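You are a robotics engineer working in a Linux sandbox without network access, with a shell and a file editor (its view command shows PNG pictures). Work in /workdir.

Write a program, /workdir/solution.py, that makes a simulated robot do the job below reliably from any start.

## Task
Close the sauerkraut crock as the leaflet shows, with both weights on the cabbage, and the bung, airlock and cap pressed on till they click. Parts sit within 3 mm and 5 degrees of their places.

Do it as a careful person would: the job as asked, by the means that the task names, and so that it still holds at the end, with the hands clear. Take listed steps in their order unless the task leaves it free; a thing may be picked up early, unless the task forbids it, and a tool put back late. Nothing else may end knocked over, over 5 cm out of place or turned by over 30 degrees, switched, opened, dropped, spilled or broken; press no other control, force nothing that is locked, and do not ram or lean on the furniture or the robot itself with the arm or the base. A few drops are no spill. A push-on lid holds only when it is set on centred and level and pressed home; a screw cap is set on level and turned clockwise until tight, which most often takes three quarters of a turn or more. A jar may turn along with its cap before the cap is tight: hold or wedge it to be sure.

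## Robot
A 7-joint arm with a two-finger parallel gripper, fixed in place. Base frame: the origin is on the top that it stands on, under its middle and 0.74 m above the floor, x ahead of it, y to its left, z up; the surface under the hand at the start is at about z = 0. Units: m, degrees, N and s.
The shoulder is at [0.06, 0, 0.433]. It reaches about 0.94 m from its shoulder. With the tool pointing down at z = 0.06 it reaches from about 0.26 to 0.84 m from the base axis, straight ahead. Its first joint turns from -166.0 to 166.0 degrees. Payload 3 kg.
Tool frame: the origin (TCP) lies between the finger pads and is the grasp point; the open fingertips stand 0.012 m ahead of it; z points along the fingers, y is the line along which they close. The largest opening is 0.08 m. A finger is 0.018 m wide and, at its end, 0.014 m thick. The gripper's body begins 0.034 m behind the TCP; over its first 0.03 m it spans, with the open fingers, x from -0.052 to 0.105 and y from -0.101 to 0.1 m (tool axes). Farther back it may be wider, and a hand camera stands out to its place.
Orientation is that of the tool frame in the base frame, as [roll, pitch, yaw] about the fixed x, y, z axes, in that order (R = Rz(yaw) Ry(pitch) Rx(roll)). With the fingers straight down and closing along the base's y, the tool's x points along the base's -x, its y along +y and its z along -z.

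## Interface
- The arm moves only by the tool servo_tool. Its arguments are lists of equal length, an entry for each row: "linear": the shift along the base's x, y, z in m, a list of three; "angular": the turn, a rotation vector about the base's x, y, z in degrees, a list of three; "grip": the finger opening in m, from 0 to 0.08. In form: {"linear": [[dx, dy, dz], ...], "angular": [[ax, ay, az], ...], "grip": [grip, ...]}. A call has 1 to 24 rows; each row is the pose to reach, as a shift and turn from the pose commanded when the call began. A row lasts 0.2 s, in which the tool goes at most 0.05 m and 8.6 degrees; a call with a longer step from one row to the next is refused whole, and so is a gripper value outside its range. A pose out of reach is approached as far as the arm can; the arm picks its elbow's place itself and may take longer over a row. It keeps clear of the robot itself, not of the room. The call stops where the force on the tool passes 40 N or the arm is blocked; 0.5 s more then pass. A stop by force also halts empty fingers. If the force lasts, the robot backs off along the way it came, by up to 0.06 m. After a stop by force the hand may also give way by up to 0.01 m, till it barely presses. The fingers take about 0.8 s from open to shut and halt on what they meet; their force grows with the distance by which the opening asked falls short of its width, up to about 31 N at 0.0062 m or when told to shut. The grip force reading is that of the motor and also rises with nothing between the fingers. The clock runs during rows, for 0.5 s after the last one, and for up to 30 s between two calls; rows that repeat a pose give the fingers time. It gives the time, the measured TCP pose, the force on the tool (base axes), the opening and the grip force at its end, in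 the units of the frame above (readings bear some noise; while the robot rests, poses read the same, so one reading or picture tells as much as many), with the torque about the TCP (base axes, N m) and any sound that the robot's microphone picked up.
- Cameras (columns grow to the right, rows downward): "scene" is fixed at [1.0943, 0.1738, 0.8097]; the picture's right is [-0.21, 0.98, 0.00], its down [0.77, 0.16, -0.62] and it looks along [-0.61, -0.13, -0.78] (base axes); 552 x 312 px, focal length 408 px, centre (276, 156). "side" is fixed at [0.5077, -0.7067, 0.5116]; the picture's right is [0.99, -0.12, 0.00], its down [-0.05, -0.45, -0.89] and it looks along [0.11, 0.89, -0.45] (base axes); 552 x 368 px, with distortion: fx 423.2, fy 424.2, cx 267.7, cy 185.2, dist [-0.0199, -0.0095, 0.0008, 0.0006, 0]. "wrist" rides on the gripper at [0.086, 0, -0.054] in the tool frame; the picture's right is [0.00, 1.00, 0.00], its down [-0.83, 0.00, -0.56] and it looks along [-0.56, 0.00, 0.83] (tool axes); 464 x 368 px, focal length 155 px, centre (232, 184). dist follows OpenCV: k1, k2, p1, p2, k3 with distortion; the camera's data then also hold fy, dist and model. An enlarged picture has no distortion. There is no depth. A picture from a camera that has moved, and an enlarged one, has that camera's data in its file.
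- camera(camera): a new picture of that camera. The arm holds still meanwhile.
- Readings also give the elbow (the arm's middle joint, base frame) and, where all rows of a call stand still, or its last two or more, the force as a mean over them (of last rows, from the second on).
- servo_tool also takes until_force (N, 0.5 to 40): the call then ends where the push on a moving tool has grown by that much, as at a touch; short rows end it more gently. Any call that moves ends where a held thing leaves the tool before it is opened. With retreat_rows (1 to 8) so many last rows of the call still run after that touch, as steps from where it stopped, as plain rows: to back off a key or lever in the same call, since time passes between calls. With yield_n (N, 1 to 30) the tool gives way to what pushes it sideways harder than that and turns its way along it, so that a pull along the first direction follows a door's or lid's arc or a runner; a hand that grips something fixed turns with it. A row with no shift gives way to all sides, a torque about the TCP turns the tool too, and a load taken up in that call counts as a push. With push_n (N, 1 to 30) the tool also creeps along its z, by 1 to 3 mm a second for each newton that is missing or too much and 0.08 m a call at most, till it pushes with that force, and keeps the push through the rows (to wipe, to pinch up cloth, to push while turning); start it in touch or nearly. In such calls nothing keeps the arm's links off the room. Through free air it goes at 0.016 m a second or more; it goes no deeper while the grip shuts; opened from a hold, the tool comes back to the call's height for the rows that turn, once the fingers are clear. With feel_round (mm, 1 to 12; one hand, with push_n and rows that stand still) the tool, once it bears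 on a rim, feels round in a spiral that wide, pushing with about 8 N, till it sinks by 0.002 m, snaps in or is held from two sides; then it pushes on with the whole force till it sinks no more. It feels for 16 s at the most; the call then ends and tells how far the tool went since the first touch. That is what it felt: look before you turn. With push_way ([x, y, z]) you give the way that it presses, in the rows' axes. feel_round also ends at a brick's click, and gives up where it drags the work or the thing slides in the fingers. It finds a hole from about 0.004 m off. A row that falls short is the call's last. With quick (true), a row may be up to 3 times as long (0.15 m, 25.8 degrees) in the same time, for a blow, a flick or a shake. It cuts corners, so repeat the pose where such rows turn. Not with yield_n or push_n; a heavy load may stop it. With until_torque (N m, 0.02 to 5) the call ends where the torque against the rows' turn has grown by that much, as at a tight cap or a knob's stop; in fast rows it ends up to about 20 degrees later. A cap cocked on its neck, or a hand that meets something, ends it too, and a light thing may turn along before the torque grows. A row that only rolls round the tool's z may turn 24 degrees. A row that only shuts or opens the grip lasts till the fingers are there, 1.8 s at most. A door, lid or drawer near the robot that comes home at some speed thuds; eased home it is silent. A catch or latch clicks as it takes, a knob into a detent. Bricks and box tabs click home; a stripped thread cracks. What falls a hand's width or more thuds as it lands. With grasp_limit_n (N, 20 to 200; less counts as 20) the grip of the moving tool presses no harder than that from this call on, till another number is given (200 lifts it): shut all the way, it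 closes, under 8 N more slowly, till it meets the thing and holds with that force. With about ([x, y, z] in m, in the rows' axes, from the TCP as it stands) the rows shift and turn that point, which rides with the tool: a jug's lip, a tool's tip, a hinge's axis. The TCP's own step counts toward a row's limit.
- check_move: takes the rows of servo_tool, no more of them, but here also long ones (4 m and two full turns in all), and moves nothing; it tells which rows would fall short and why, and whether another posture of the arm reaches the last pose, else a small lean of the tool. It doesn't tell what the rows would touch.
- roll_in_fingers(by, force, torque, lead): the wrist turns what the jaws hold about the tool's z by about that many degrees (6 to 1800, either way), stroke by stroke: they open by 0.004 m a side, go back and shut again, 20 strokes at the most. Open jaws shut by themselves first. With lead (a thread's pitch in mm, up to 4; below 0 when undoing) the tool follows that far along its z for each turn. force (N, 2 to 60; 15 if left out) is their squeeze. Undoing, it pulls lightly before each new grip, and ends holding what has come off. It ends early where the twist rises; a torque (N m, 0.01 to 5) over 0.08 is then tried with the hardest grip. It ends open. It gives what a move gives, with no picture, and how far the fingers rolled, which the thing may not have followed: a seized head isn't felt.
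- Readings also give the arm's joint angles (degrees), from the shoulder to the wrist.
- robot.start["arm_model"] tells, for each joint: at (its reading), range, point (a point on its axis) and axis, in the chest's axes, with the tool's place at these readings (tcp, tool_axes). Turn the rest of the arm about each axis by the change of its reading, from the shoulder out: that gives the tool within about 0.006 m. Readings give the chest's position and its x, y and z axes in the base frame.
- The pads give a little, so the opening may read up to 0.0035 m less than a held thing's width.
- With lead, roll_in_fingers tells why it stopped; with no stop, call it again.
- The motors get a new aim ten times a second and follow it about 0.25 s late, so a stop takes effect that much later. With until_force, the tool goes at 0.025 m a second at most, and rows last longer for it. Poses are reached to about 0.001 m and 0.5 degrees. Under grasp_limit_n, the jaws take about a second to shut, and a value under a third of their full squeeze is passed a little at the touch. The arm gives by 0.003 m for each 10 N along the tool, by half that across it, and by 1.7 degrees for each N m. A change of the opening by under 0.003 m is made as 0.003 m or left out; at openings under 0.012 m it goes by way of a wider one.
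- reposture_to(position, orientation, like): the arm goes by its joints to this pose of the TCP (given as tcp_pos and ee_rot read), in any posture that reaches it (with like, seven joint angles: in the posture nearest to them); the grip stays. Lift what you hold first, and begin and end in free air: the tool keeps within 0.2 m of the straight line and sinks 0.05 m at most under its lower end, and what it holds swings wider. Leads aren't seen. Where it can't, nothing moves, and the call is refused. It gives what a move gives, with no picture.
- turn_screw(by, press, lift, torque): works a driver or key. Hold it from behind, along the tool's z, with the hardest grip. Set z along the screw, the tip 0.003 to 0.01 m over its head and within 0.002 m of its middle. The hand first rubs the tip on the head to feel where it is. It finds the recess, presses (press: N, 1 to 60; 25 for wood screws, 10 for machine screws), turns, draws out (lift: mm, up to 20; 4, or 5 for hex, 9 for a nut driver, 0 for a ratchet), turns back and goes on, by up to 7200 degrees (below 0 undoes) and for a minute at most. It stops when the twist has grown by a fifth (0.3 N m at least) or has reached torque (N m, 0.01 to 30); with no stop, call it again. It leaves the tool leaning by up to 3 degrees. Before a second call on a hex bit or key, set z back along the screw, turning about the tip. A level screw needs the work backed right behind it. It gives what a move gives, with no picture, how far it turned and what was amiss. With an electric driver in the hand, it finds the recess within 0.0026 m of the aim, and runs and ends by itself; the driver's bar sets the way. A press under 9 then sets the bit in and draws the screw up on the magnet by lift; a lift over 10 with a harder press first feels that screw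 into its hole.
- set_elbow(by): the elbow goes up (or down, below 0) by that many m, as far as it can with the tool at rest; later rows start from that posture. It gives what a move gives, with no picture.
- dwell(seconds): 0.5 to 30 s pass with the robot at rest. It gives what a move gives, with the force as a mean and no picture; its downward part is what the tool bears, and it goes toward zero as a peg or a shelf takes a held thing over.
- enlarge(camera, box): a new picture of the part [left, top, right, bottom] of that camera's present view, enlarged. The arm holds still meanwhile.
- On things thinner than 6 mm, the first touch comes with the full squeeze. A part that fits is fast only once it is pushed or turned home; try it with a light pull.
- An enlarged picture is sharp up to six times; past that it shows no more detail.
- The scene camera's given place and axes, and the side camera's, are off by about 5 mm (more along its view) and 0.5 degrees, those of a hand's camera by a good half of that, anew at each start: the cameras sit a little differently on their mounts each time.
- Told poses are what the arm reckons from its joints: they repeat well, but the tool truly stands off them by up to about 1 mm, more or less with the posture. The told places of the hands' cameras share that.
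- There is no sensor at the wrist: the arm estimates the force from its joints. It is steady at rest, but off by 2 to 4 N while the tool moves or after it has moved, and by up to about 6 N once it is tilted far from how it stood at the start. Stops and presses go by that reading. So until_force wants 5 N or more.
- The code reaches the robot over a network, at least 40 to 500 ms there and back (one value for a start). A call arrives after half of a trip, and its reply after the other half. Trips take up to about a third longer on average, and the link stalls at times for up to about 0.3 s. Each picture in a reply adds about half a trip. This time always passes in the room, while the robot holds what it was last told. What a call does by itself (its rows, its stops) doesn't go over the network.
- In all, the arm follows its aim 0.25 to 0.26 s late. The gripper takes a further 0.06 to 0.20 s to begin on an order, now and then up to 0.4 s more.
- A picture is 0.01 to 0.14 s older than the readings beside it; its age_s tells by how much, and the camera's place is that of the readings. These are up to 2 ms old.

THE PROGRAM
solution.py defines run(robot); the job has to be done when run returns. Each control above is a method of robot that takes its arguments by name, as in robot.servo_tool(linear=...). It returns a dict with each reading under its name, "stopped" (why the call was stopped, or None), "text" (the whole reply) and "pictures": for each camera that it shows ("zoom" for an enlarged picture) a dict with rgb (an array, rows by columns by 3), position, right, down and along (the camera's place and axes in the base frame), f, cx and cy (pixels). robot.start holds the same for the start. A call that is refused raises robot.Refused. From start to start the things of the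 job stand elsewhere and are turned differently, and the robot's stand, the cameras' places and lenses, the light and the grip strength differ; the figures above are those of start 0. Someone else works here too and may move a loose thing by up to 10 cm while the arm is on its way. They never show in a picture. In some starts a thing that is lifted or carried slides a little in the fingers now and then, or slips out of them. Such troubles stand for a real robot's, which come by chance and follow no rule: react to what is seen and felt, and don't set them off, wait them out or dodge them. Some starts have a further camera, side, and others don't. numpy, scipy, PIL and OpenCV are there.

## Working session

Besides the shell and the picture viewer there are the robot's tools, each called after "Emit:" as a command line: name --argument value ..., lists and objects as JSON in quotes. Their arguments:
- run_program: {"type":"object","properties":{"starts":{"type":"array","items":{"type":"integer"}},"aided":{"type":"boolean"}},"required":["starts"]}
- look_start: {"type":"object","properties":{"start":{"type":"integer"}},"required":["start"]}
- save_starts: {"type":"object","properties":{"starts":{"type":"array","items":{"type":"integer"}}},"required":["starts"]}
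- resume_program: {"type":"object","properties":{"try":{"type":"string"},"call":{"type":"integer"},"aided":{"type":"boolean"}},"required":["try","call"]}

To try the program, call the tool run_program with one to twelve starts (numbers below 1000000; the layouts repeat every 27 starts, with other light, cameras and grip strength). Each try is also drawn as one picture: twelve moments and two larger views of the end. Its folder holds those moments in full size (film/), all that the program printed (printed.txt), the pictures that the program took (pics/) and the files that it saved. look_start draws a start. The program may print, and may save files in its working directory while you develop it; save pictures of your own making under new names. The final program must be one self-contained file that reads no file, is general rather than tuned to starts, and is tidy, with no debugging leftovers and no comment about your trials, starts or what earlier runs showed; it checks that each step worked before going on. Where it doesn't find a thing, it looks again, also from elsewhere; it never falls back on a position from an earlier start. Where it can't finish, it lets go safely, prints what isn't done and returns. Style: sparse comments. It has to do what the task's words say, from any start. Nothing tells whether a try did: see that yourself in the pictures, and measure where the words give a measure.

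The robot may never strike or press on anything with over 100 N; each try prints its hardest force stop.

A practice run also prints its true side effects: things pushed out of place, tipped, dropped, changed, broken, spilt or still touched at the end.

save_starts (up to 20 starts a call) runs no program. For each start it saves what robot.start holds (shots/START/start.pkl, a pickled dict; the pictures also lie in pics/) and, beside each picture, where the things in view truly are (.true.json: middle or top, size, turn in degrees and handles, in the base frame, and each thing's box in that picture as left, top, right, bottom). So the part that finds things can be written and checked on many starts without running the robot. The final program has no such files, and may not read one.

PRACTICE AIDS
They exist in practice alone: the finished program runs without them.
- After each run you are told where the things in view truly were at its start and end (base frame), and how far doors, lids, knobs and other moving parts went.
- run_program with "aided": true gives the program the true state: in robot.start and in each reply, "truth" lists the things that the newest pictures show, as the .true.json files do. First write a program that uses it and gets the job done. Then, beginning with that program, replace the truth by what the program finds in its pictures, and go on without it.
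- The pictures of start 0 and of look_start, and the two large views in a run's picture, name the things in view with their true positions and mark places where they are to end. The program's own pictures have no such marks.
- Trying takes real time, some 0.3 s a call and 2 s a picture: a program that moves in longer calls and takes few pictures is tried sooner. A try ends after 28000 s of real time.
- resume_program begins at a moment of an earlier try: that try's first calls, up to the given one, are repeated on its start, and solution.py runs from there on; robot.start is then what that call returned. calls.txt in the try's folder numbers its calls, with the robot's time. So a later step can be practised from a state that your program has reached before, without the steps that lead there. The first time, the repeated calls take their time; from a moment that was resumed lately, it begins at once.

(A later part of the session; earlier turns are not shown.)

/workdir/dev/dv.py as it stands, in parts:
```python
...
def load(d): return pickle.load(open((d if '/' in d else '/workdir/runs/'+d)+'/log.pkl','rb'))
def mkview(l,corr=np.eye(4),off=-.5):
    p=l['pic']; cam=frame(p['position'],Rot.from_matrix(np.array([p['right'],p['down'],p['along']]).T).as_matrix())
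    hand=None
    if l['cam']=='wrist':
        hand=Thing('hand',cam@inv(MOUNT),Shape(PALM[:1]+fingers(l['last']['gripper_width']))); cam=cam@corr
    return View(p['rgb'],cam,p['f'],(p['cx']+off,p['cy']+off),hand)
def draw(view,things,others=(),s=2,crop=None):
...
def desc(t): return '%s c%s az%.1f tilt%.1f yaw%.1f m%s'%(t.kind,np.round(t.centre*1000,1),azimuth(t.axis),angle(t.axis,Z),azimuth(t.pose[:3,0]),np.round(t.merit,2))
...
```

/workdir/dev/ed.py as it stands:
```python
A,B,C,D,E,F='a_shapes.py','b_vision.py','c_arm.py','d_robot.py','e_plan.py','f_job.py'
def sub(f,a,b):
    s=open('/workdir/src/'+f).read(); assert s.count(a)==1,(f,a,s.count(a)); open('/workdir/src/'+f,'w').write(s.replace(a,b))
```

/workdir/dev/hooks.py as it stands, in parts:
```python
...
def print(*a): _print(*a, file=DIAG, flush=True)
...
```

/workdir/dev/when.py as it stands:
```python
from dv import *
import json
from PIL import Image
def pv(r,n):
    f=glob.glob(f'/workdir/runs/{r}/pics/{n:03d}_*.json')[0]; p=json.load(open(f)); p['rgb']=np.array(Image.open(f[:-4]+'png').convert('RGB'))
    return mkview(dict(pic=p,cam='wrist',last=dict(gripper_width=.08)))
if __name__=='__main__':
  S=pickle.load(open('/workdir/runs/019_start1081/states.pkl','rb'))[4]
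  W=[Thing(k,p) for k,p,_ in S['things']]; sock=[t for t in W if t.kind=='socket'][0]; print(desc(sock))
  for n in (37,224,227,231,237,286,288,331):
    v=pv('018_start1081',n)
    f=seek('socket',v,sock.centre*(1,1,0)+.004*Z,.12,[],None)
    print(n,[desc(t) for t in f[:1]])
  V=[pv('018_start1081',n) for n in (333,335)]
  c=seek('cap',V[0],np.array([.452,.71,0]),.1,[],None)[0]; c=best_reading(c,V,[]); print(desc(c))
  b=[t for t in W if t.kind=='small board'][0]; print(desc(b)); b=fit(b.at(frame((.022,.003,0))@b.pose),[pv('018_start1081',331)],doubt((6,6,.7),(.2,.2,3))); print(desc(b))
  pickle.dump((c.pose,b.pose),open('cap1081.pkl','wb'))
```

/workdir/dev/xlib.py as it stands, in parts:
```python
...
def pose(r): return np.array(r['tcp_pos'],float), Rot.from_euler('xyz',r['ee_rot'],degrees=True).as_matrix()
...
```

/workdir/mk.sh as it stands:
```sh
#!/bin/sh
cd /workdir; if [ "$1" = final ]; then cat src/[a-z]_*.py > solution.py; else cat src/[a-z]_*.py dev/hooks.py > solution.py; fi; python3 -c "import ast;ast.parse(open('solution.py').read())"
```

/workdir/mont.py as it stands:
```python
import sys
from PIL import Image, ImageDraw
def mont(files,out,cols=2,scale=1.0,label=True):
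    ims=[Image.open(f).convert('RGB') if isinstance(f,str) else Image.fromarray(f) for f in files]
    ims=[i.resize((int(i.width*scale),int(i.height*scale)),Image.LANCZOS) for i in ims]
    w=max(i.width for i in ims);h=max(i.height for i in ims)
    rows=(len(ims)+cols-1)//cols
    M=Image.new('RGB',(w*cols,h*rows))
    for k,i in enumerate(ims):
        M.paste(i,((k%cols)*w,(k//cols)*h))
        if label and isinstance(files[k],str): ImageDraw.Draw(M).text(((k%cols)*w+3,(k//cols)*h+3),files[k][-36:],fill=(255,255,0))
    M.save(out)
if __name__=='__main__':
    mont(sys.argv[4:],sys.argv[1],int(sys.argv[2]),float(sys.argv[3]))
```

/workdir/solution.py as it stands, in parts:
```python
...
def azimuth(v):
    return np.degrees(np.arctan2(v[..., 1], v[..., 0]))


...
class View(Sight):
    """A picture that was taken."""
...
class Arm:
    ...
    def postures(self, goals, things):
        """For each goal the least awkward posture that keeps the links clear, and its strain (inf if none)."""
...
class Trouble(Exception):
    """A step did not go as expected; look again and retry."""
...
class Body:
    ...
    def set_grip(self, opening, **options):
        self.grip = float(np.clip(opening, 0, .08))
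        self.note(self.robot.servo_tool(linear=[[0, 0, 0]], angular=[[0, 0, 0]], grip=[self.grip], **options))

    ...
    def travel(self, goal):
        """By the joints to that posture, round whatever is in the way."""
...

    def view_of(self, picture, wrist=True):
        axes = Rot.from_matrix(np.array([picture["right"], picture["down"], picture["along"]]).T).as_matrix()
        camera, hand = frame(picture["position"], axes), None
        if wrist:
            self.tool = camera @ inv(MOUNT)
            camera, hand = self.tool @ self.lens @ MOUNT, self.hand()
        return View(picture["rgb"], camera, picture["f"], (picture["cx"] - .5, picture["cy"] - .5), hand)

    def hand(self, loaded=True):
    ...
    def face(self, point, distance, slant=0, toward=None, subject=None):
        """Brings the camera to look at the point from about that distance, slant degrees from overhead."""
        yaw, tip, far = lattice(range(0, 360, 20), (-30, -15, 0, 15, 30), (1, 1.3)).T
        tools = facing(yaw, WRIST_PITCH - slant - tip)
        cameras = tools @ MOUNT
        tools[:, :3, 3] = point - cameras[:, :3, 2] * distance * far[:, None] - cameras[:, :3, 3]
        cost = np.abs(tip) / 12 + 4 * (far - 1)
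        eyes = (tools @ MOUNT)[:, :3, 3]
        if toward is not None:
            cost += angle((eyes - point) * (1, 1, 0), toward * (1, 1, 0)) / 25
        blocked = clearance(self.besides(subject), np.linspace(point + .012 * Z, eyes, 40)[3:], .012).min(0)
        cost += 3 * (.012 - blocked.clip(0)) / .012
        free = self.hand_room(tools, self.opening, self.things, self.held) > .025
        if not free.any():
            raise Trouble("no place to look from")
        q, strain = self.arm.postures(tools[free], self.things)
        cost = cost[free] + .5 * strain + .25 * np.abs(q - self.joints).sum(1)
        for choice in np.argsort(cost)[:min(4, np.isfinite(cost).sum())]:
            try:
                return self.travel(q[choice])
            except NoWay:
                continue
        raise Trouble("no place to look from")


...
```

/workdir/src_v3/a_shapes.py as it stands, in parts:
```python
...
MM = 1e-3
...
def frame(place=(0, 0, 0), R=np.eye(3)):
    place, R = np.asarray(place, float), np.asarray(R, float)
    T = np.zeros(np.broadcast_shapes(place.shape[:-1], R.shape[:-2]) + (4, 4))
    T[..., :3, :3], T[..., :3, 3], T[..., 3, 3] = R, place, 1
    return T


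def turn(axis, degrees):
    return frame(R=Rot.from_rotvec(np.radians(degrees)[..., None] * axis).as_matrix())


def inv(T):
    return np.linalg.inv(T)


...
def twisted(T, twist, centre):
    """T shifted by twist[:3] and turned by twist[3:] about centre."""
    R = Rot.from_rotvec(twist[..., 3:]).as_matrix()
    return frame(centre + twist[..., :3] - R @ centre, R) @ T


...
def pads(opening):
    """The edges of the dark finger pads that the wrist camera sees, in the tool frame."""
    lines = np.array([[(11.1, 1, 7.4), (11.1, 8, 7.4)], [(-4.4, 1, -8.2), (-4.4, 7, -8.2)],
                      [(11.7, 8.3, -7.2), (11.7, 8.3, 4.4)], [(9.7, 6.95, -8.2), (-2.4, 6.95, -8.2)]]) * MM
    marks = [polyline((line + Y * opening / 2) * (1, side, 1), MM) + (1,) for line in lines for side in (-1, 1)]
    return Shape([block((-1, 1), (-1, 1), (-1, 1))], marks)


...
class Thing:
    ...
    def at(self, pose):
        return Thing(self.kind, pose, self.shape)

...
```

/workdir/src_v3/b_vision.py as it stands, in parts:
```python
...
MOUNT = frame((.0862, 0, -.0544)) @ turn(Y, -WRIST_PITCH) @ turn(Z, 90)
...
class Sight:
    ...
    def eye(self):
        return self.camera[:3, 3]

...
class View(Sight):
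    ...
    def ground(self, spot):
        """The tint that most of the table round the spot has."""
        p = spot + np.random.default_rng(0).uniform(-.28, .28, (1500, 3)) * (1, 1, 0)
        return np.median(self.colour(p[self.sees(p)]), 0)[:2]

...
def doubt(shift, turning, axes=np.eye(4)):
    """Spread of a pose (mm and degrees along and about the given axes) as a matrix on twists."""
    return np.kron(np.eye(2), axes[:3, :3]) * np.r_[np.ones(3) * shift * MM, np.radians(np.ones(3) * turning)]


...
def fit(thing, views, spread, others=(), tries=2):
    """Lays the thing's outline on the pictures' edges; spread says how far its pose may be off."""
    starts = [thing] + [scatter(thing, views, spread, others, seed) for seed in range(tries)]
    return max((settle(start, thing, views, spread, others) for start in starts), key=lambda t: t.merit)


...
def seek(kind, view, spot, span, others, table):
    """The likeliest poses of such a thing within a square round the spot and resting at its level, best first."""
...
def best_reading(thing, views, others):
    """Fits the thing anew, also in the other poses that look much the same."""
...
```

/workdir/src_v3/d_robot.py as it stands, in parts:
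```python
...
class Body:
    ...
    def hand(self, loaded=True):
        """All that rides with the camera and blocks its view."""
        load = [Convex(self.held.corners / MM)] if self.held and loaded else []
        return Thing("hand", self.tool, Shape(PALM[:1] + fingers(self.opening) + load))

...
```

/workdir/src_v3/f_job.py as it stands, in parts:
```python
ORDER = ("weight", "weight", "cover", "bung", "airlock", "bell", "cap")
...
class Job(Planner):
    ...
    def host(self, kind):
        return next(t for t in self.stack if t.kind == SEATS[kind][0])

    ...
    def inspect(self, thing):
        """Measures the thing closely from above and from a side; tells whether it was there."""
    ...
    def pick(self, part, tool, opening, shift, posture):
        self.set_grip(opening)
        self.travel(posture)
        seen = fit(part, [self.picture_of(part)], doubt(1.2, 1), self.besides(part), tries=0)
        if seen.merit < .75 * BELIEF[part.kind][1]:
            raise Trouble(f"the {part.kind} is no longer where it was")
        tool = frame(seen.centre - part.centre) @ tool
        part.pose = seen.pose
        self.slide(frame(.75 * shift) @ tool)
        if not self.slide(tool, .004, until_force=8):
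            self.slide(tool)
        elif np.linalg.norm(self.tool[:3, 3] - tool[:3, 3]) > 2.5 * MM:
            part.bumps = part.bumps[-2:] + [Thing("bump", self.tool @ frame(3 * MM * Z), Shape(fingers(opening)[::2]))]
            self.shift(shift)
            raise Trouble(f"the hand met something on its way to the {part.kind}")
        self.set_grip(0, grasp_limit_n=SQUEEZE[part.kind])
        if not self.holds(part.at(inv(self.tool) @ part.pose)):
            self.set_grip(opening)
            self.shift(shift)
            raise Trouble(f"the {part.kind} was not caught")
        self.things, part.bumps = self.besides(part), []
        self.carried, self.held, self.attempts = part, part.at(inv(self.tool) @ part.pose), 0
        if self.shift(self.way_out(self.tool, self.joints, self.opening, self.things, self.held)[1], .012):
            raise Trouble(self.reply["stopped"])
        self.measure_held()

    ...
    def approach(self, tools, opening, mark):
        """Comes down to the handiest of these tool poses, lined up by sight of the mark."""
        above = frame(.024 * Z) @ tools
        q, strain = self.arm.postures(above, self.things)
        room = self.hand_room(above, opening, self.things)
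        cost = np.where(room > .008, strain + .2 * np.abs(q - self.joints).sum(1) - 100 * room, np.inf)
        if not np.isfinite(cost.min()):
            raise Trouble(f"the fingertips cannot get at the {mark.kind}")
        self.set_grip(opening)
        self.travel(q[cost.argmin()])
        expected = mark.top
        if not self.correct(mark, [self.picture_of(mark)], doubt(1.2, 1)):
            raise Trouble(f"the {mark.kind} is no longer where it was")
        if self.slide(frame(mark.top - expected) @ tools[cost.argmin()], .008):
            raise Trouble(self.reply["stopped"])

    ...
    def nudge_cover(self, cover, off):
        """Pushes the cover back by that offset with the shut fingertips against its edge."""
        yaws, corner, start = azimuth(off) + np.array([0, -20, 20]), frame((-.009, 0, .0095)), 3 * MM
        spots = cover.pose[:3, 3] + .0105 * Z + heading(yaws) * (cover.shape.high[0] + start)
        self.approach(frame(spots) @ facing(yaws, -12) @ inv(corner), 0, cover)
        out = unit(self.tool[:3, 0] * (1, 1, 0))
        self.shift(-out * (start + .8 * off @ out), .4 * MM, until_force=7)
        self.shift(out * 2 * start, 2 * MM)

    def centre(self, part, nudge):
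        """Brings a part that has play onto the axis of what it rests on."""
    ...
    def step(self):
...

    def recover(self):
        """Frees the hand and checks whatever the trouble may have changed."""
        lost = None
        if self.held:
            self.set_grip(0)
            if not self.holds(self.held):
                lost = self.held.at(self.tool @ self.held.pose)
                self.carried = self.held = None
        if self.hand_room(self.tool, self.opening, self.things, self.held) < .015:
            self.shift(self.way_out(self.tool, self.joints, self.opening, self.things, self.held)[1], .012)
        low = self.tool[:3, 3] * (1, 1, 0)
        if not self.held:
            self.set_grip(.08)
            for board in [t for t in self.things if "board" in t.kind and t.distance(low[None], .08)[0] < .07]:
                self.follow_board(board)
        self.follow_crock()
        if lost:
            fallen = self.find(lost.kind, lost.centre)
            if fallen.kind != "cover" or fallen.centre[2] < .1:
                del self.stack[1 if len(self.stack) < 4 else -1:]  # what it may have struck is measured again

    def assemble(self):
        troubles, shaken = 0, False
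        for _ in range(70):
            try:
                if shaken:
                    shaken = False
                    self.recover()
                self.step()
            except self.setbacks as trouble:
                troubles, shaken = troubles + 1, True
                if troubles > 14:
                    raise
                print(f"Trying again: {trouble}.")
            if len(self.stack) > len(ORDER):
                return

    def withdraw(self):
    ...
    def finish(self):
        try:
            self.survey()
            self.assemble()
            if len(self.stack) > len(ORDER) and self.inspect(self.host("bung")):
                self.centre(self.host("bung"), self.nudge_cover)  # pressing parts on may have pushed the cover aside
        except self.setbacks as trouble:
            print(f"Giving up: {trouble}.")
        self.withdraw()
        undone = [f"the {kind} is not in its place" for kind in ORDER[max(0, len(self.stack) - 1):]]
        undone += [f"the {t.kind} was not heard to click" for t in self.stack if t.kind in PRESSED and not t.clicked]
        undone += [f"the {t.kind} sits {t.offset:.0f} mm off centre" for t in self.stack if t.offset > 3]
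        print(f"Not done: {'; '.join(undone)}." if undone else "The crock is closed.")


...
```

```bash
cd /workdir; cat dev/offs.py dev/covtrack.py dev/mkresume.py dev/ov.py; python3 dev/offs.py 022 2>&1 | tail -20
```

```text
from dv import *
for r in sorted(sum((glob.glob('/workdir/runs/%s*/log.pkl'%a) for a in sys.argv[1:]),[])):
    L=pickle.load(open(r,'rb')); T={}
    for l in L:
        for k in {t['name'] for t in l['truth'] or []}:
            x=[t for t in l['truth'] if t['name']==k]
            if 'weight' not in k or len(x)==2: T[k]=x
    c=np.array(T['sauerkraut crock'][0]['centre']); y=T['sauerkraut crock'][0]['yaw']; out=[]
    for k in ('half moon weight','wooden crock cover','rubber bung','clear airlock','airlock bell','airlock dust cap'):
        for t in T.get(k,[]):
            d=(np.array(t['centre'])-c)[:2]*1000
            if 'weight' in k:
                d=d@turn(Z,y)[:2,:2]; d[0]=abs(d[0])-31.6; out.append('w %.1f,%.1f y%+d'%(*d,(t['yaw']-y+90)%180-90))
            else: out.append('%s %d,%d%s'%(k.split()[-1][:4],*np.round(d),' t%d'%t['tilt'] if t['tilt'] else ''))
    print(r.split('/')[-2],' | '.join(out))
from dv import *
for r in sorted(sum((glob.glob('/workdir/runs/%s*/log.pkl'%a) for a in sys.argv[1:]),[])):
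    L=pickle.load(open(r,'rb')); out=[]; S={}; last=None
    for i,l in enumerate(L):
        for t in l['truth'] or []: S[t['name']]=t
        A=S.get('sauerkraut crock'); b=S.get('wooden crock cover')
        if b and A and abs(b['centre'][2]-.125)<.002 and np.hypot(*(np.array(b['centre'])-A['centre'])[:2])<.008:
            d=(np.array(b['centre'])-A['centre'])*1000
            on=''.join(k.split()[-1][:2]+('%d'%round(S[k]['centre'][2]*1000)) for k in ('rubber bung','clear airlock','airlock bell','airlock dust cap') if k in S and S[k]['centre'][2]>.12 and np.hypot(*(np.array(S[k]['centre'])-A['centre'])[:2])<.01)[-5:]
            s='%.0f,%.0f'%(d[0],d[1])
            if s!=last: out.append('%s %s: %s'%(l['tag'][:4],on,s))
            last=s
    print(r.split('/')[-2],' | '.join(out))
import sys,pickle,base64,os,re
r,n=sys.argv[1],int(sys.argv[2]); S=pickle.load(open(f'/workdir/runs/{r}/states.pkl','rb'))[n]
st=pickle.load(open('/workdir/shots/%d/start.pkl'%int(re.findall(r'start(\d+)',r)[0]),'rb')); st={k:v for k,v in st.items() if k not in('pictures','truth')}
os.system('/workdir/mk.sh')
open('/workdir/solution.py','a').write('''
import base64
S0, ST0 = pickle.loads(base64.b64decode(%r))
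def survey(j):
    j.things = [Thing(k, p) for k, p, _ in S0['things']]
    for t, s in zip(j.things, S0['things']): t.clicked = s[2]
    j.stack = [j.things[i] for i in S0['stack']]; j.lens, j.table = S0['lens'], S0['table']
Job.survey = survey
_si = Spy.__init__
def si(s, r):
    _si(s, r); s.start = {**ST0, **r.start, 'arm_model': ST0['arm_model']}
Spy.__init__ = si
'''%base64.b64encode(pickle.dumps((S,st))))
print(S['n'])
from dv import *
L=load(sys.argv[1]); ims=[]
for i in [int(a) for a in sys.argv[3:]]:
    l=L[i]; v=mkview(l,inv(MOUNT)@l['lens']@MOUNT)
    im=draw(v,[Thing(*l['fit'][:2])] if 'fit' in l else [],s=1)
    cv2.putText(im,'%d %s %s'%(i,l['tag'],'%s %.2f'%l['fit'][::2] if 'fit' in l else ''),(3,14),0,.5,(255,255,0)); ims.append(im)
mont(ims,'/workdir/pics/m.png',int(sys.argv[2]))
022_start1081 w 0.5,0.9 y-1 | w 0.6,0.1 y+0 | cove 0,1 | bung 0,1 | airl 0,1 | bell 0,2 | cap 0,1
022_start11 w -0.5,0.7 y-1 | w 2.5,0.0 y-1 | cove -1,0 | bung -1,0 | airl -1,0 | bell -1,0 | cap -1,0
022_start13 w -0.5,-0.7 y+1 | w 2.5,-0.0 y+1 | cove 0,1 | bung 0,1 | airl 0,1 | bell 0,2 | cap 0,1
022_start21 w 0.9,0.8 y+1 | w 0.2,-0.2 y+0 | cove -2,0 | bung -2,0 | airl -2,0 | bell -2,1 | cap -2,0
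022_start24 w -0.6,-0.1 y-1 | w 1.4,0.2 y-1 | cove -1,-2 | bung -1,-2 | airl -1,-2 | bell 0,-3 | cap -1,-2
022_start5 w 1.6,0.6 y+1 | w 0.6,-0.5 y+0 | cove -1,0 | bung -1,0 | airl -1,0 | bell 0,1 | cap -1,0
```

```bash
cd /workdir/dev; export OMP_NUM_THREADS=1; cat > fin.py <<'EOF'
from when import *
import re
def last(r,n=2): return [int(os.path.basename(f)[:3]) for f in sorted(glob.glob(f'/workdir/runs/{r}/pics/*.json'))][-n:]
def go(r,c,yaw,leaf=None):
    V=[pv(r,n) for n in last(r)]
    c=np.array(c+(0,))
    crock=Thing('crock',frame(c)@turn(Z,yaw)); cover=Thing('cover',frame(c+.108*Z))
    st=[Thing('bung',frame(c+.1235*Z)),Thing('airlock',frame(c+.1335*Z)),Thing('cap',frame(c+.2135*Z))]
    cover=fit(cover,V,doubt(2.5,.4),[crock]+st); crock=fit(crock,V,doubt(1.5,.3),[cover]+st)
    print(r,desc(crock),desc(cover),'off',(cover.top-crock.top)[:2]*1000)
    return [draw(v,[crock,cover],[crock,cover]+st,s=1) for v in V]
if __name__=='__main__':
    ims=go('024_start59181',(.325,.4085),92)+go('024_start390082',(.254,.453),175)
    mont(ims,'/workdir/pics/m.png',2)
EOF
python3 fin.py
```

```text
024_start59181 crock c[326.5 409.6  57.6] az53.2 tilt0.0 yaw92.0 m0.45 cover c[329.9 409.4 124.4] az-134.7 tilt0.1 yaw-0.0 m0.6 off [ 3.35 -0.29]
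024_start390082 crock c[253.3 454.3  57.2] az-108.8 tilt0.0 yaw175.0 m0.55 cover c[252.6 454.2 122.1] az3.5 tilt0.1 yaw-0.0 m0.54 off [-0.72 -0.07]
```

View /workdir/pics/m.png

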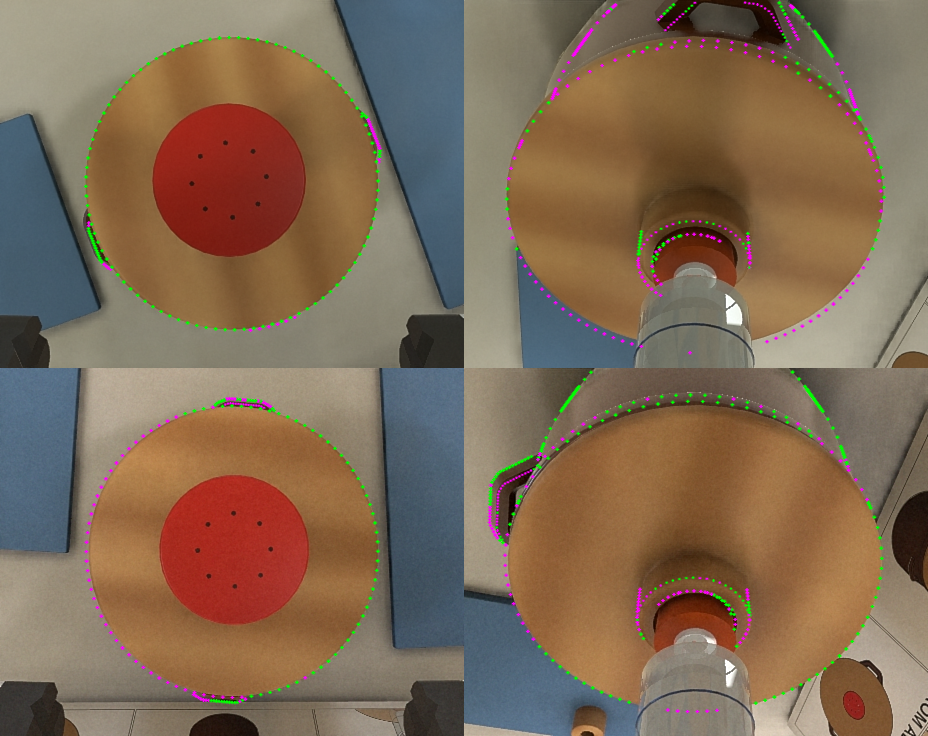

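```bash
cd /workdir/dev; export OMP_NUM_THREADS=1; cat > fin.py <<'EOF'
from dv import *
import json
from PIL import Image
def pics(r): return sorted(glob.glob(f'/workdir/runs/{r}/pics/*.json'))
def pv(f,lens=np.eye(4),w=.08):
    p=json.load(open(f)); p['rgb']=np.array(Image.open(f[:-4]+'png').convert('RGB'))
    return mkview(dict(pic=p,cam='wrist',last=dict(gripper_width=w)),inv(MOUNT)@lens@MOUNT)
def lens_of(r,crock):
    P=[f for f in pics(r) if not os.path.basename(f).startswith('000')]
    v=pv(P[0],w=.04); tool=v.hand.pose; v.hand=None
    g=Thing('pads',tool,pads(.04))
    seen=max((fit(g.at(tool@frame(np.array(by)*3*MM)),[v],doubt(3,.01)) for by in itertools.product((-1,1),repeat=3)),key=lambda t:t.merit)
    lens=frame(-(inv(tool)@seen.pose)[:3,3])
    V=[v for v in (pv(f,lens) for f in P[1:20]) if np.linalg.norm(v.hand.pose[:3,3]-crock.top-.16*Z)<.01][:2]
    S=[fit(crock,[v],doubt((3,3,.5),(.1,.1,2))) for v in V]
    e=(S[1].top-S[0].top)/2@V[1].hand.pose[:3,:3]
    return twisted(lens,np.r_[0,0,0,np.cross(e,Z)/.16],0*Z)
def go(r,c,yaw):
    c=np.array(c+(0,))
    crock=Thing('crock',frame(c)@turn(Z,yaw)); cover=Thing('cover',frame(c+.108*Z))
    lens=lens_of(r,crock); V=[pv(f,lens) for f in pics(r)[-2:]]
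    st=[Thing('bung',frame(c+.1235*Z)),Thing('airlock',frame(c+.1335*Z)),Thing('cap',frame(c+.2135*Z))]
    cover=best_reading(fit(cover,V,doubt(2.5,.4),[crock]+st),V,[crock]+st); crock=fit(crock,V,doubt(1.5,.3),[cover]+st)
    print(r,desc(crock),desc(cover),'off',(cover.top-crock.top)[:2]*1000)
    return [draw(v,[crock,cover],[crock,cover]+st,s=1) for v in V]
if __name__=='__main__':
    ims=go('024_start59181',(.325,.4085),92)+go('024_start390082',(.254,.453),175)
    mont(ims,'/workdir/pics/m.png',2)
EOF
python3 fin.py
```

```text
024_start59181 crock c[325.9 408.5  57.8] az-66.8 tilt0.0 yaw92.0 m0.71 cover c[326.8 407.5 124.5] az82.7 tilt0.1 yaw0.0 m0.89 off [ 0.87 -1.  ]
024_start390082 crock c[253.2 453.4  58.1] az50.2 tilt0.0 yaw175.0 m0.6 cover c[251.8 453.9 124.2] az95.9 tilt0.1 yaw-0.0 m0.76 off [-1.45  0.55]
```

View /workdir/pics/m.png

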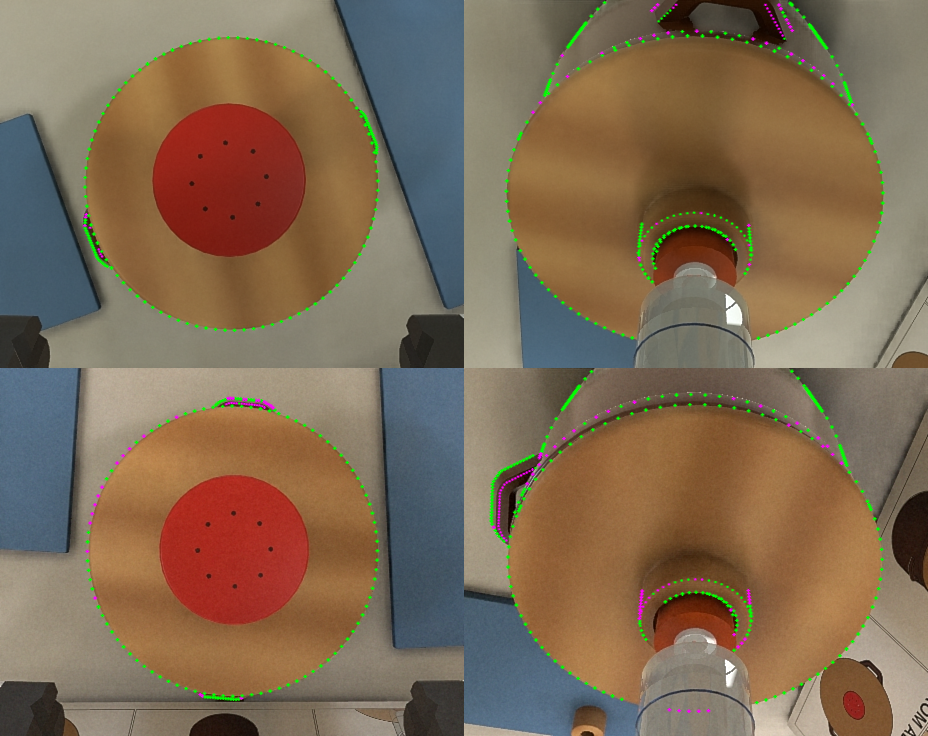

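```bash
cd /workdir; for s in 539680 645706 643852 193714; do echo == $s; grep -v -E "^[0-9]+ [0-9.]+ s (servo_tool|reposture_to|enlarge|camera)$" runs/024_start$s/calls.txt | cut -c1-200 | head; python3 - <<EOF
import glob,json,os,numpy as np
out=[]
for f in sorted(glob.glob('runs/024_start$s/pics/*.json')):
    p=json.load(open(f)); out.append('%s:%s'%(os.path.basename(f)[:3],','.join('%d'%(x*100) for x in p['position'])))
print(' '.join(out[18:]))
EOF
done
```

```text
== 539680
044:23,40,19 048:20,45,14 055:20,45,14 060:29,34,22 061:29,34,22 075:30,40,35 078:14,40,29 082:30,42,30 084:23,45,29 088:30,40,35 091:15,34,29 095:23,64,24 098:11,59,19 102:15,62,14 109:15,62,14 114:38,38,22 116:38,38,22 127:30,40,35 131:32,24,29 134:29,37,30 137:33,30,29 140:38,60,26 144:46,47,20 148:46,55,14 154:46,55,14 159:36,35,22 160:36,35,22 162:37,35,22 172:30,40,36 175:32,25,30 180:26,23,18 186:30,14,14 190:26,14,14 196:26,14,14 202:22,36,25 203:22,36,25 212:30,40,29 215:22,33,26 218:23,34,24 235:30,40,30 238:22,33,26 243:40,12,20 246:34,1,15 252:34,1,10 259:34,2,10 264:33,38,35 265:33,38,35 267:33,38,33 277:19,21,42 281:30,41,35 282:30,41,35 284:31,43,33 295:30,40,40 298:24,29,35 301:25,32,31 320:30,40,40 323:24,29,36 327:30,20,20 332:21,24,16 337:23,16,15 343:23,16,15 348:22,36,34 349:22,36,34 358:24,38,35 360:31,34,35 365:22,12,16 370:33,12,12 378:32,16,12 385:32,16,12 392:20,38,30 393:20,38,30 404:30,40,38 407:20,36,34 410:22,37,32 425:30,40,38 429:20,36,34 432:30,40,36 436:16,35,30
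== 645706
044:30,20,19 048:32,29,14 055:32,29,14 060:23,47,22 061:23,47,22 074:32,45,35 077:17,40,29 081:31,48,30 083:24,51,29 087:32,45,35 089:17,40,29 092:43,14,23 095:55,9,18 100:42,21,15 107:42,22,15 113:31,34,22 114:31,34,22 127:32,45,35 130:29,30,29 132:32,43,30 135:33,35,29 138:26,25,26 142:33,37,20 147:21,17,14 153:22,17,14 159:33,38,22 160:33,38,22 162:33,37,23 172:32,45,36 174:34,31,30 179:35,61,18 182:43,67,14 187:39,54,14 193:39,54,14 197:35,37,25 198:35,37,25 208:32,45,30 211:34,36,26 215:36,38,24 230:32,45,30 234:33,36,26 238:27,69,21 241:29,56,16 244:25,56,10 252:35,65,36 255:21,27,42 259:27,68,21 261:27,68,31 264:23,68,20 267:25,56,15 270:25,56,10 276:26,57,10 283:32,46,35 284:32,46,35 286:31,49,33 296:32,45,40 300:30,33,35 303:30,37,31 319:32,46,40 323:34,33,35 327:29,62,20 330:34,53,16 334:33,69,15 341:33,69,15 345:35,53,34 346:35,53,34 356:35,50,35 360:26,47,35 365:43,70,16 367:33,67,12 370:33,64,10 377:34,66,10 381:28,36,26 382:28,36,26 392:32,45,38 395:21,45,34 399:24,48,32 415:32,45,38 418:22,42,34 421:32,45,36 426:18,40,30 431:50,43,18 439:32,45,36 442:20,36,30 447:32,64,18 456:32,45,36 461:29,31,30
== 643852
043:51,46,32 046:35,61,32 049:19,46,32 052:35,30,32 056:71,46,32 059:60,71,32 062:35,82,32 064:30,80,20 067:21,72,15 071:35,45,35 074:27,32,29 077:41,29,24 082:30,20,19 086:32,31,14 093:32,31,14 097:27,51,22 098:27,51,22 110:35,46,35 113:20,40,29 117:35,48,30 119:28,51,29 123:34,46,35 125:20,40,29 127:45,14,23 131:58,9,18 136:43,21,15 142:44,22,15 148:27,48,22 149:27,48,22 151:27,48,22 163:35,46,35 167:20,40,29 170:35,43,30 172:27,45,29 176:26,24,26 179:40,30,20 183:33,20,14 189:33,20,14 193:41,45,22 194:41,45,22 197:43,45,22 206:35,46,36 209:37,31,30 215:32,65,18 218:40,59,14 222:38,59,14 228:39,59,14 232:40,39,24 233:40,39,24 243:35,46,29 246:36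,36,26 249:39,38,24 266:35,46,30 269:36,36,26 273:30,80,20 277:21,72,15 280:19,80,12 286:19,80,12 294:40,47,32 295:40,47,32 304:35,46,40 308:25,38,35 311:28,40,31 327:34,46,40 330:22,46,35 334:33,59,20 337:38,68,16 343:26,66,15 350:27,66,15 354:27,50,34 355:27,50,34 358:24,27,42 361:30,38,34 362:30,38,34 373:32,41,35 375:39,42,35 378:41,39,30 395:39,42,35 398:39,49,35 402:39,72,16 404:44,63,12 407:36,61,10 413:36,62,10 418:31,36,29 419:31,36,29 430:34,46,38 433:40,37,34 436:41,40,31 454:34,46,38 457:36,35,34 460:35,46,36 463:37,31,30 470:33,64,18 479:35,45,36 482:37,31,30
== 193714
045:28,28,19 049:32,24,14 056:32,24,14 061:23,42,22 062:23,42,22 075:32,40,35 078:17,34,29 082:32,43,30 084:25,45,29 088:29,35,20 095:29,35,21 098:28,35,22 099:28,35,22 112:32,40,35 116:24,26,29 119:32,43,30 122:28,36,29 126:32,40,35 129:24,26,29 131:43,9,23 135:54,1,18 139:41,0,13 150:33,20,36 152:22,22,42 154:42,10,31 157:42,9,23 160:53,0,18 165:32,40,35 168:35,24,29 171:32,43,30 174:38,38,29 177:32,40,35 180:35,24,29 183:42,9,24 186:53,0,18 191:42,17,15 197:42,17,15 202:24,34,22 203:24,34,22 215:32,40,35 217:17,34,29 220:32,37,30 222:25,37,29 226:26,20,26 229:40,25,20 235:34,22,14 241:34,22,14 247:36,34,22 248:36,34,22 251:37,33,23 260:32,40,36 263:35,25,30 268:42,57,18 270:44,47,14 273:46,50,14 279:46,50,14 284:37,33,25 285:37,33,25 295:32,40,30 298:30,30,26 302:31,31,24 317:32,40,30 320:27,31,26 324:23,75,20 327:11,71,15 330:11,70,10 336:12,70,10 341:34,43,39 342:34,43,39 344:34,43,33 354:32,40,40 357:26,29,35 360:28,32,31 379:32,40,40 382:26,29,35 386:33,51,16 390:36,64,9 396:34,53,15 402:33,49,16 406:41,23,14 415:42,23,17 418:32,26,13 422:31,26,12 428:31,26,12 435:37,43,37 436:37,43,37 438:36,43,37 450:28,36,35 452:35,35,35 456:40,65,17 458:45,56,13 461:44,57,13 464:34,60,36 467:22,22,42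 471:40,65,17 474:40,65,31 476:36,58,17 479:28,64,13 482:32,65,13 488:32,65,13 493:26,46,32 494:26,46,32 505:32,40,38 508:22,40,34 511:24,43,32 527:32,40,38 530:22,40,34 534:32,40,36 537:18,35,30 542:38,58,18 551:32,40,36 556:30,25,30
```

```bash
cd /workdir; P=runs/024_start539680/pics; python3 mont.py pics/m.png 3 1 $P/259_*.png $P/264_*.png $P/265_*.png $P/267_*.png $P/281_*.png $P/284_*.png; sed -n 232,262p runs/024_start539680/calls.txt | tr '\n' ';'
```

```text
232 542.8 s servo_tool;233 546.0 s servo_tool;234 547.6 s servo_tool;235 548.8 s servo_tool;236 551.2 s reposture_to;237 553.2 s reposture_to;238 553.7 s enlarge;239 557.1 s reposture_to;240 559.5 s reposture_to;241 561.1 s servo_tool;242 561.6 s enlarge;243 562.8 s enlarge;244 565.1 s servo_tool;245 565.6 s enlarge;246 567.5 s servo_tool;247 568.9 s servo_tool;248 570.2 s servo_tool;249 575.5 s servo_tool;250 577.0 s servo_tool;251 579.5 s servo_tool;252 581.1 s servo_tool;253 583.3 s reposture_to;254 585.5 s reposture_to;255 586.0 s enlarge;256 588.6 s reposture_to;257 590.5 s reposture_to;258 591.1 s enlarge;259 596.4 s servo_tool;260 598.1 s reposture_to;261 598.6 s enlarge;262 601.0 s servo_tool;
```

View /workdir/pics/m.png

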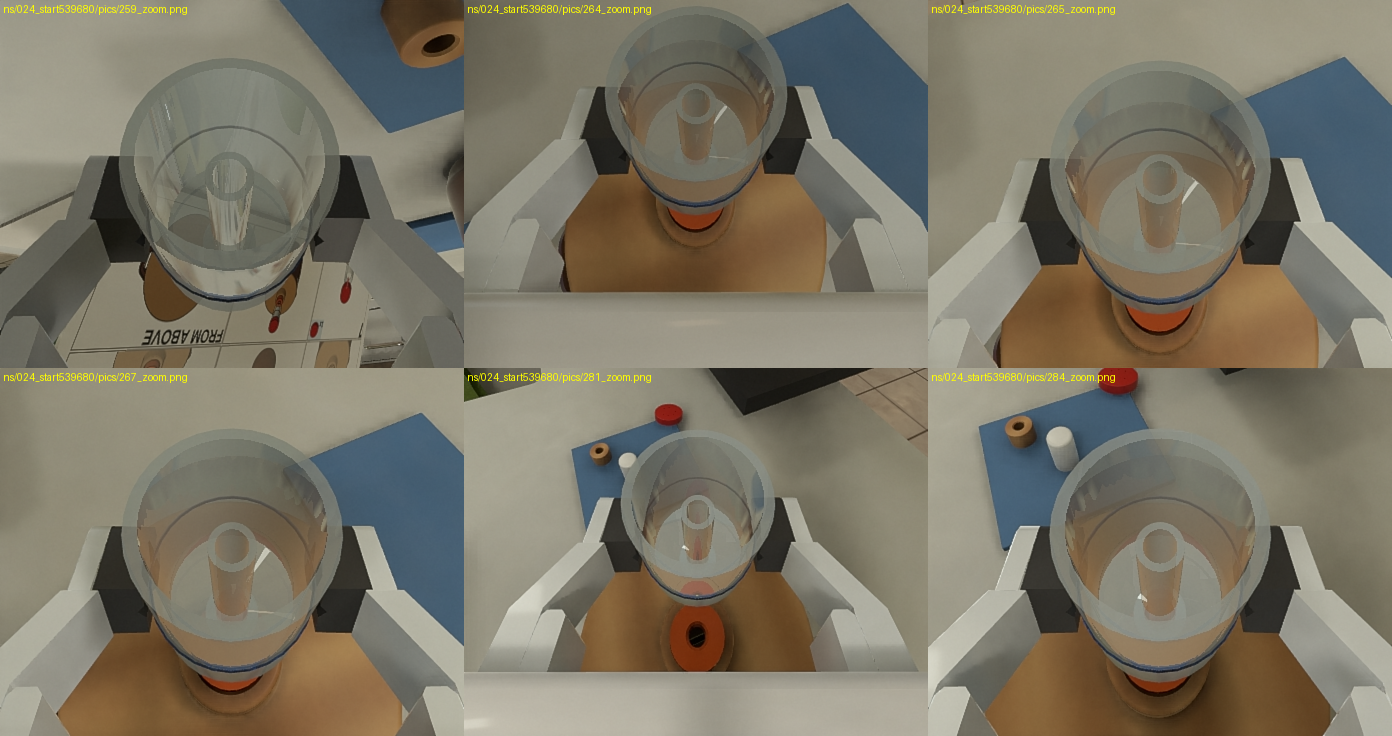

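```bash
cd /workdir; cat > /tmp/e2.py <<'EOF'
import sys; sys.path.insert(0,'dev')
from ed import *
sub(D, '''    def view_of(self, picture, wrist=True):
        axes = Rot.from_matrix(np.array([picture["right"], picture["down"], picture["along"]]).T).as_matrix()
        camera, hand = frame(picture["position"], axes), None
        if wrist:
            self.tool = camera @ inv(MOUNT)
            camera, hand = self.tool @ self.lens @ MOUNT, self.hand()
        return View(picture["rgb"], camera, picture["f"], (picture["cx"] - .5, picture["cy"] - .5), hand)
''', '''    def travel_to_best(self, postures, cost, purpose):
        """Goes to the cheapest of the postures that there is a way to, and tells which that was."""
        for choice in np.argsort(cost)[:min(4, np.isfinite(cost).sum())]:
            with suppress(NoWay):
                self.travel(postures[choice])
                return choice
        raise Trouble(f"the arm finds no place to {purpose} from")

    def view_of(self, picture):
        axes = Rot.from_matrix(np.array([picture["right"], picture["down"], picture["along"]]).T).as_matrix()
        self.tool = frame(picture["position"], axes) @ inv(MOUNT)
        middle = picture["cx"] - .5, picture["cy"] - .5
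        return View(picture["rgb"], self.tool @ self.lens @ MOUNT, picture["f"], middle, self.hand())
''')
sub(D, '''            raise Trouble("no place to look from")
        q, strain = self.arm.postures(tools[free], self.things)
        cost = cost[free] + .5 * strain + .25 * np.abs(q - self.joints).sum(1)
        for choice in np.argsort(cost)[:min(4, np.isfinite(cost).sum())]:
            try:
                return self.travel(q[choice])
            except NoWay:
                continue
        raise Trouble("no place to look from")
''', '''            raise Trouble("the hand has no room to look from")
        q, strain = self.arm.postures(tools[free], self.things)
        self.travel_to_best(q, cost[free] + .5 * strain + .25 * np.abs(q - self.joints).sum(1), "look")
''')
sub(F, '''        if not np.isfinite(cost.min()):
            raise Trouble(f"the fingertips cannot get at the {mark.kind}")
        self.set_grip(opening)
        self.travel(q[cost.argmin()])
        expected = mark.top
''', '''        self.set_grip(opening)
        tool, expected = tools[self.travel_to_best(q, cost, f"touch the {mark.kind}")], mark.top
''')
sub(F, "@ tools[cost.argmin()], .008)", "@ tool, .008)")
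sub(F, "azimuth(off) + np.array([0, -20, 20]), frame((-.009, 0, .0095)), 3 * MM", "azimuth(off) + np.array([0, -20, 20]) * cover.presses, frame((-.009, 0, .0095)), 3 * MM")
sub(F, '''                    self.recover()
                self.step()
''', '''                    self.recover()
                if len(self.stack) > len(ORDER):
                    return self.check_cover()
                self.step()
''')
sub(F, '''                print(f"Trying again: {trouble}.")
            if len(self.stack) > len(ORDER):
                return
''', '''                print(f"Trying again: {trouble}.")
''')
sub(F, '''            if len(self.stack) > len(ORDER) and self.inspect(self.host("bung")):
                self.centre(self.host("bung"), self.nudge_cover)  # pressing parts on may have pushed the cover aside
''', '')
sub(F, '''    def recover(self):
''', '''    def check_cover(self):
        """Centres the cover again if pressing parts on has pushed it aside."""
        cover = self.host("bung")
        if self.inspect(cover):
            self.centre(cover, self.nudge_cover)

    def recover(self):
''')
EOF
python3 /tmp/e2.py; grep -n "wrist=\|view_of" src/*.py dev/simplan.py; ./mk.sh final; awk 'length>120' solution.py; grep -n -A32 "def approach" src/f_job.py
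```

```text
src/d_robot.py:91:    def view_of(self, picture):
src/d_robot.py:114:                return self.view_of(self.robot.enlarge(camera="wrist", box=box)["pictures"]["zoom"])
src/d_robot.py:115:        return self.view_of(self.robot.camera(camera="wrist")["pictures"]["wrist"])
351:    def approach(self, tools, opening, mark):
352-        """Comes down to the handiest of these tool poses, lined up by sight of the mark."""
353-        above = frame(.024 * Z) @ tools
354-        q, strain = self.arm.postures(above, self.things)
355-        room = self.hand_room(above, opening, self.things)
356-        cost = np.where(room > .008, strain + .2 * np.abs(q - self.joints).sum(1) - 100 * room, np.inf)
357-        self.set_grip(opening)
358-        tool, expected = tools[self.travel_to_best(q, cost, f"touch the {mark.kind}")], mark.top
359-        if not self.correct(mark, [self.picture_of(mark)], doubt(1.2, 1)):
360-            raise Trouble(f"the {mark.kind} is no longer where it was")
361-        if self.slide(frame(mark.top - expected) @ tool, .008):
362-            raise Trouble(self.reply["stopped"])
363-
364-    def bear_down(self, force, step):
365-        """Sinks step by step till the fingertips bear that force; tells whether something clicked before."""
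366-        clicks, rest = self.clicks, self.reply["ft_force"][2]
367-        for _ in range(24):
368-            self.note(self.robot.servo_tool(linear=[[0, 0, -step]], angular=[[0, 0, 0]], grip=[self.grip]))
369-            if self.clicks > clicks or self.reply["stopped"] or self.reply["ft_force"][2] - rest > force:
370-                break
371-        return self.clicks > clicks
372-
373-    def press(self, part):
374-        self.approach(frame(part.top + .016 * Z) @ facing(YAWS), .022 if part.kind == "airlock" else 0, part)
375-        part.clicked, part.presses = self.bear_down(32, 1.2 * MM), part.presses + 1
376-        self.shift(.045 * Z, .012)
377-
378-    def nudge_bell(self, bell, off):
379-        """Drags the bell back by that offset with one fingertip on its top; there is no room for two."""
380-        fingertip = frame((0, .027, .012))
381-        self.approach(frame(bell.top - .4 * off + .004 * Z) @ facing(YAWS) @ inv(fingertip), .04, self.host("bell"))
382-        self.bear_down(3, .6 * MM)
383-        self.shift(-off - .8 * MM * unit(off), .4 * MM)
```

Emit:
save_starts --starts '[390082]'

```text
shots/390082: start.pkl, pics/000_scene.true.json, pics/000_wrist.true.json, pics/000_side.true.json
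```

```bash
cd /workdir/dev; export OMP_NUM_THREADS=1; cat > mkstate.py <<'EOF'
from fin import *
r='024_start390082'
T={t['name']:t for f in glob.glob('/workdir/shots/390082/pics/*.true.json') for t in json.load(open(f))['things']}
print({k:(t['centre'],t['yaw']) for k,t in T.items()})
c=np.array([.2535,.4534,0]); crock=Thing('crock',frame(c)@turn(Z,175)); lens=lens_of(r,crock)
P=[f for f in pics(r) if not os.path.basename(f).startswith('000')]
fix=[]
for kind,span in (("leaflet",.34),("large board",.7),("small board",.7)):
    best=None
    for f in P[1:8]:
        v=pv(f,lens)
        if v.eye[2]<.55 or v.focal>156: continue
        s=seek(kind,v,c,span,[crock],v.ground(c))
        if s and (best is None or s[0].merit>best.merit): best=s[0]
    print(desc(best)); fix.append(best)
d=c+(-.0015,.0005,0)
st=[crock]+[Thing('weight',crock.pose@turn(Z,a)@frame((.028,0,.072))) for a in (0,180)]+[Thing(k,frame(d+z*Z)) for k,z in (('cover',.108),('bung',.1235),('airlock',.1335),('bell',.1725),('cap',.2135))]
things=[Thing('stand')]+fix+st
S=dict(n=418,things=[(t.kind,t.pose,True) for t in things],stack=list(range(4,12)),lens=lens,table=v.ground(c))
pickle.dump([S],open(f'/workdir/runs/{r}/states.pkl','wb'))
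EOF
python3 mkstate.py; cd ..; python3 dev/mkresume.py 024_start390082 0
```

```text
{'sauerkraut crock': ([0.254, 0.453, 0.058], 175.0), 'half moon weight': ([0.409, 0.3, 0.024], 93.0), 'wooden crock cover': ([0.263, 0.247, 0.025], 93.0), 'airlock bell': ([0.345, 0.752, 0.011], 170.0), 'rubber bung': ([0.325, 0.616, 0.022], -1.0), 'clear airlock': ([0.27, 0.666, 0.027], 61.0), 'airlock dust cap': ([0.416, 0.697, 0.014], 22.0), 'crock lid board': ([0.331, 0.25, 0.004], 93.0), 'crock leaflet': ([0.04, 0.46, 0.133], 90.0)}
leaflet c[ 41.4 461.8 132.5] az165.0 tilt0.0 yaw89.9 m0.63
large board c[330.4 250.8   4. ] az-13.1 tilt0.0 yaw92.7 m0.83
small board c[337.3 650.7   4. ] az102.6 tilt0.0 yaw86.3 m0.54
418
```

Emit:
resume_program --try "024_start390082" --call 418 --aided true

```text
start 390082: the program ran to its end; ended at 814 s after 24 calls; force stops 0; side effects: none; picture: runs/026_start390082/film.png
truly, at the start (base frame, m): sauerkraut crock middle [0.254, 0.453, 0.058], turned 175.0 degrees; half moon weight middle [0.416, 0.171, 0.024], turned 12.0 degrees; half moon weight middle [0.409, 0.3, 0.024], turned 93.0 degrees; wooden crock cover middle [0.263, 0.247, 0.025], turned 93.0 degrees; airlock bell middle [0.345, 0.752, 0.011], turned 170.0 degrees; rubber bung middle [0.325, 0.616, 0.022], turned -1.0 degrees; clear airlock middle [0.27, 0.666, 0.027], turned 61.0 degrees; airlock dust cap middle [0.416, 0.697, 0.014], turned 22.0 degrees; crock lid board middle [0.331, 0.25, 0.004], turned 93.0 degrees; crock leaflet middle [0.04, 0.46, 0.133], turned 90.0 degrees
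truly, at the end (base frame, m): sauerkraut crock middle [0.254, 0.453, 0.058], turned 175.0 degrees; half moon weight middle [0.286, 0.451, 0.088], turned -5.0 degrees; half moon weight middle [0.221, 0.456, 0.088], turned 176.0 degrees; wooden crock cover middle [0.252, 0.453, 0.125], turned 86.0 degrees; airlock bell middle [0.253, 0.454, 0.193], turned 55.0 degrees; rubber bung middle [0.252, 0.453, 0.137], turned -5.0 degrees; clear airlock middle [0.252, 0.453, 0.177], turned 90.0 degrees; airlock dust cap middle [0.252, 0.453, 0.219], turned 46.0 degrees
truly, parts that move: kitchen scale tare button slides from 0 (shut) to 2 (open) mm: -0 at the start, -0 to -0 on the way, -0 at the end
```

```bash
cd /workdir; ls runs | tail -4; cat runs/026_start390082/diag.txt | cut -c1-220; ./mk.sh final; cmp solution.py <(cat src/[a-z]_*.py) && echo final build in place
```

```text
024_start693217
024_start731792
024_start78923
026_start390082
  #6 p2 inspect: True cover c[251.7 453.5 124.1] az-0 tilt0.1 m0.83 err[-0.3  0.5 -0.9] tilt0 [6s]
     correct crock True [-0.4 -0.4  0.5] m0.64
     REFUSED 10 reposture_to it found no way there; nothing moved
Trying again: the arm finds no place to touch the cover from.
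     correct small board True [-1.5 -5.4  0.1] m0.93
  #16 p4 follow_crock: crock c[253.1 453.   58. ] az175 tilt0.0 m0.00 err[-0.9  0.  -0. ] tilt0 [1s]
  #22 p6 inspect: True cover c[252.3 453.8 123.9] az-0 tilt0.1 m0.84 err[ 0.3  0.8 -1.1] tilt0 [6s]
     correct crock True [ 0.2 -0.1 -0.3] m0.56
  #22 p6 centre: cover offset 1.2 drags 1 [1s]
The crock is closed.
cpu 17 s, 162 MB
final build in place
```

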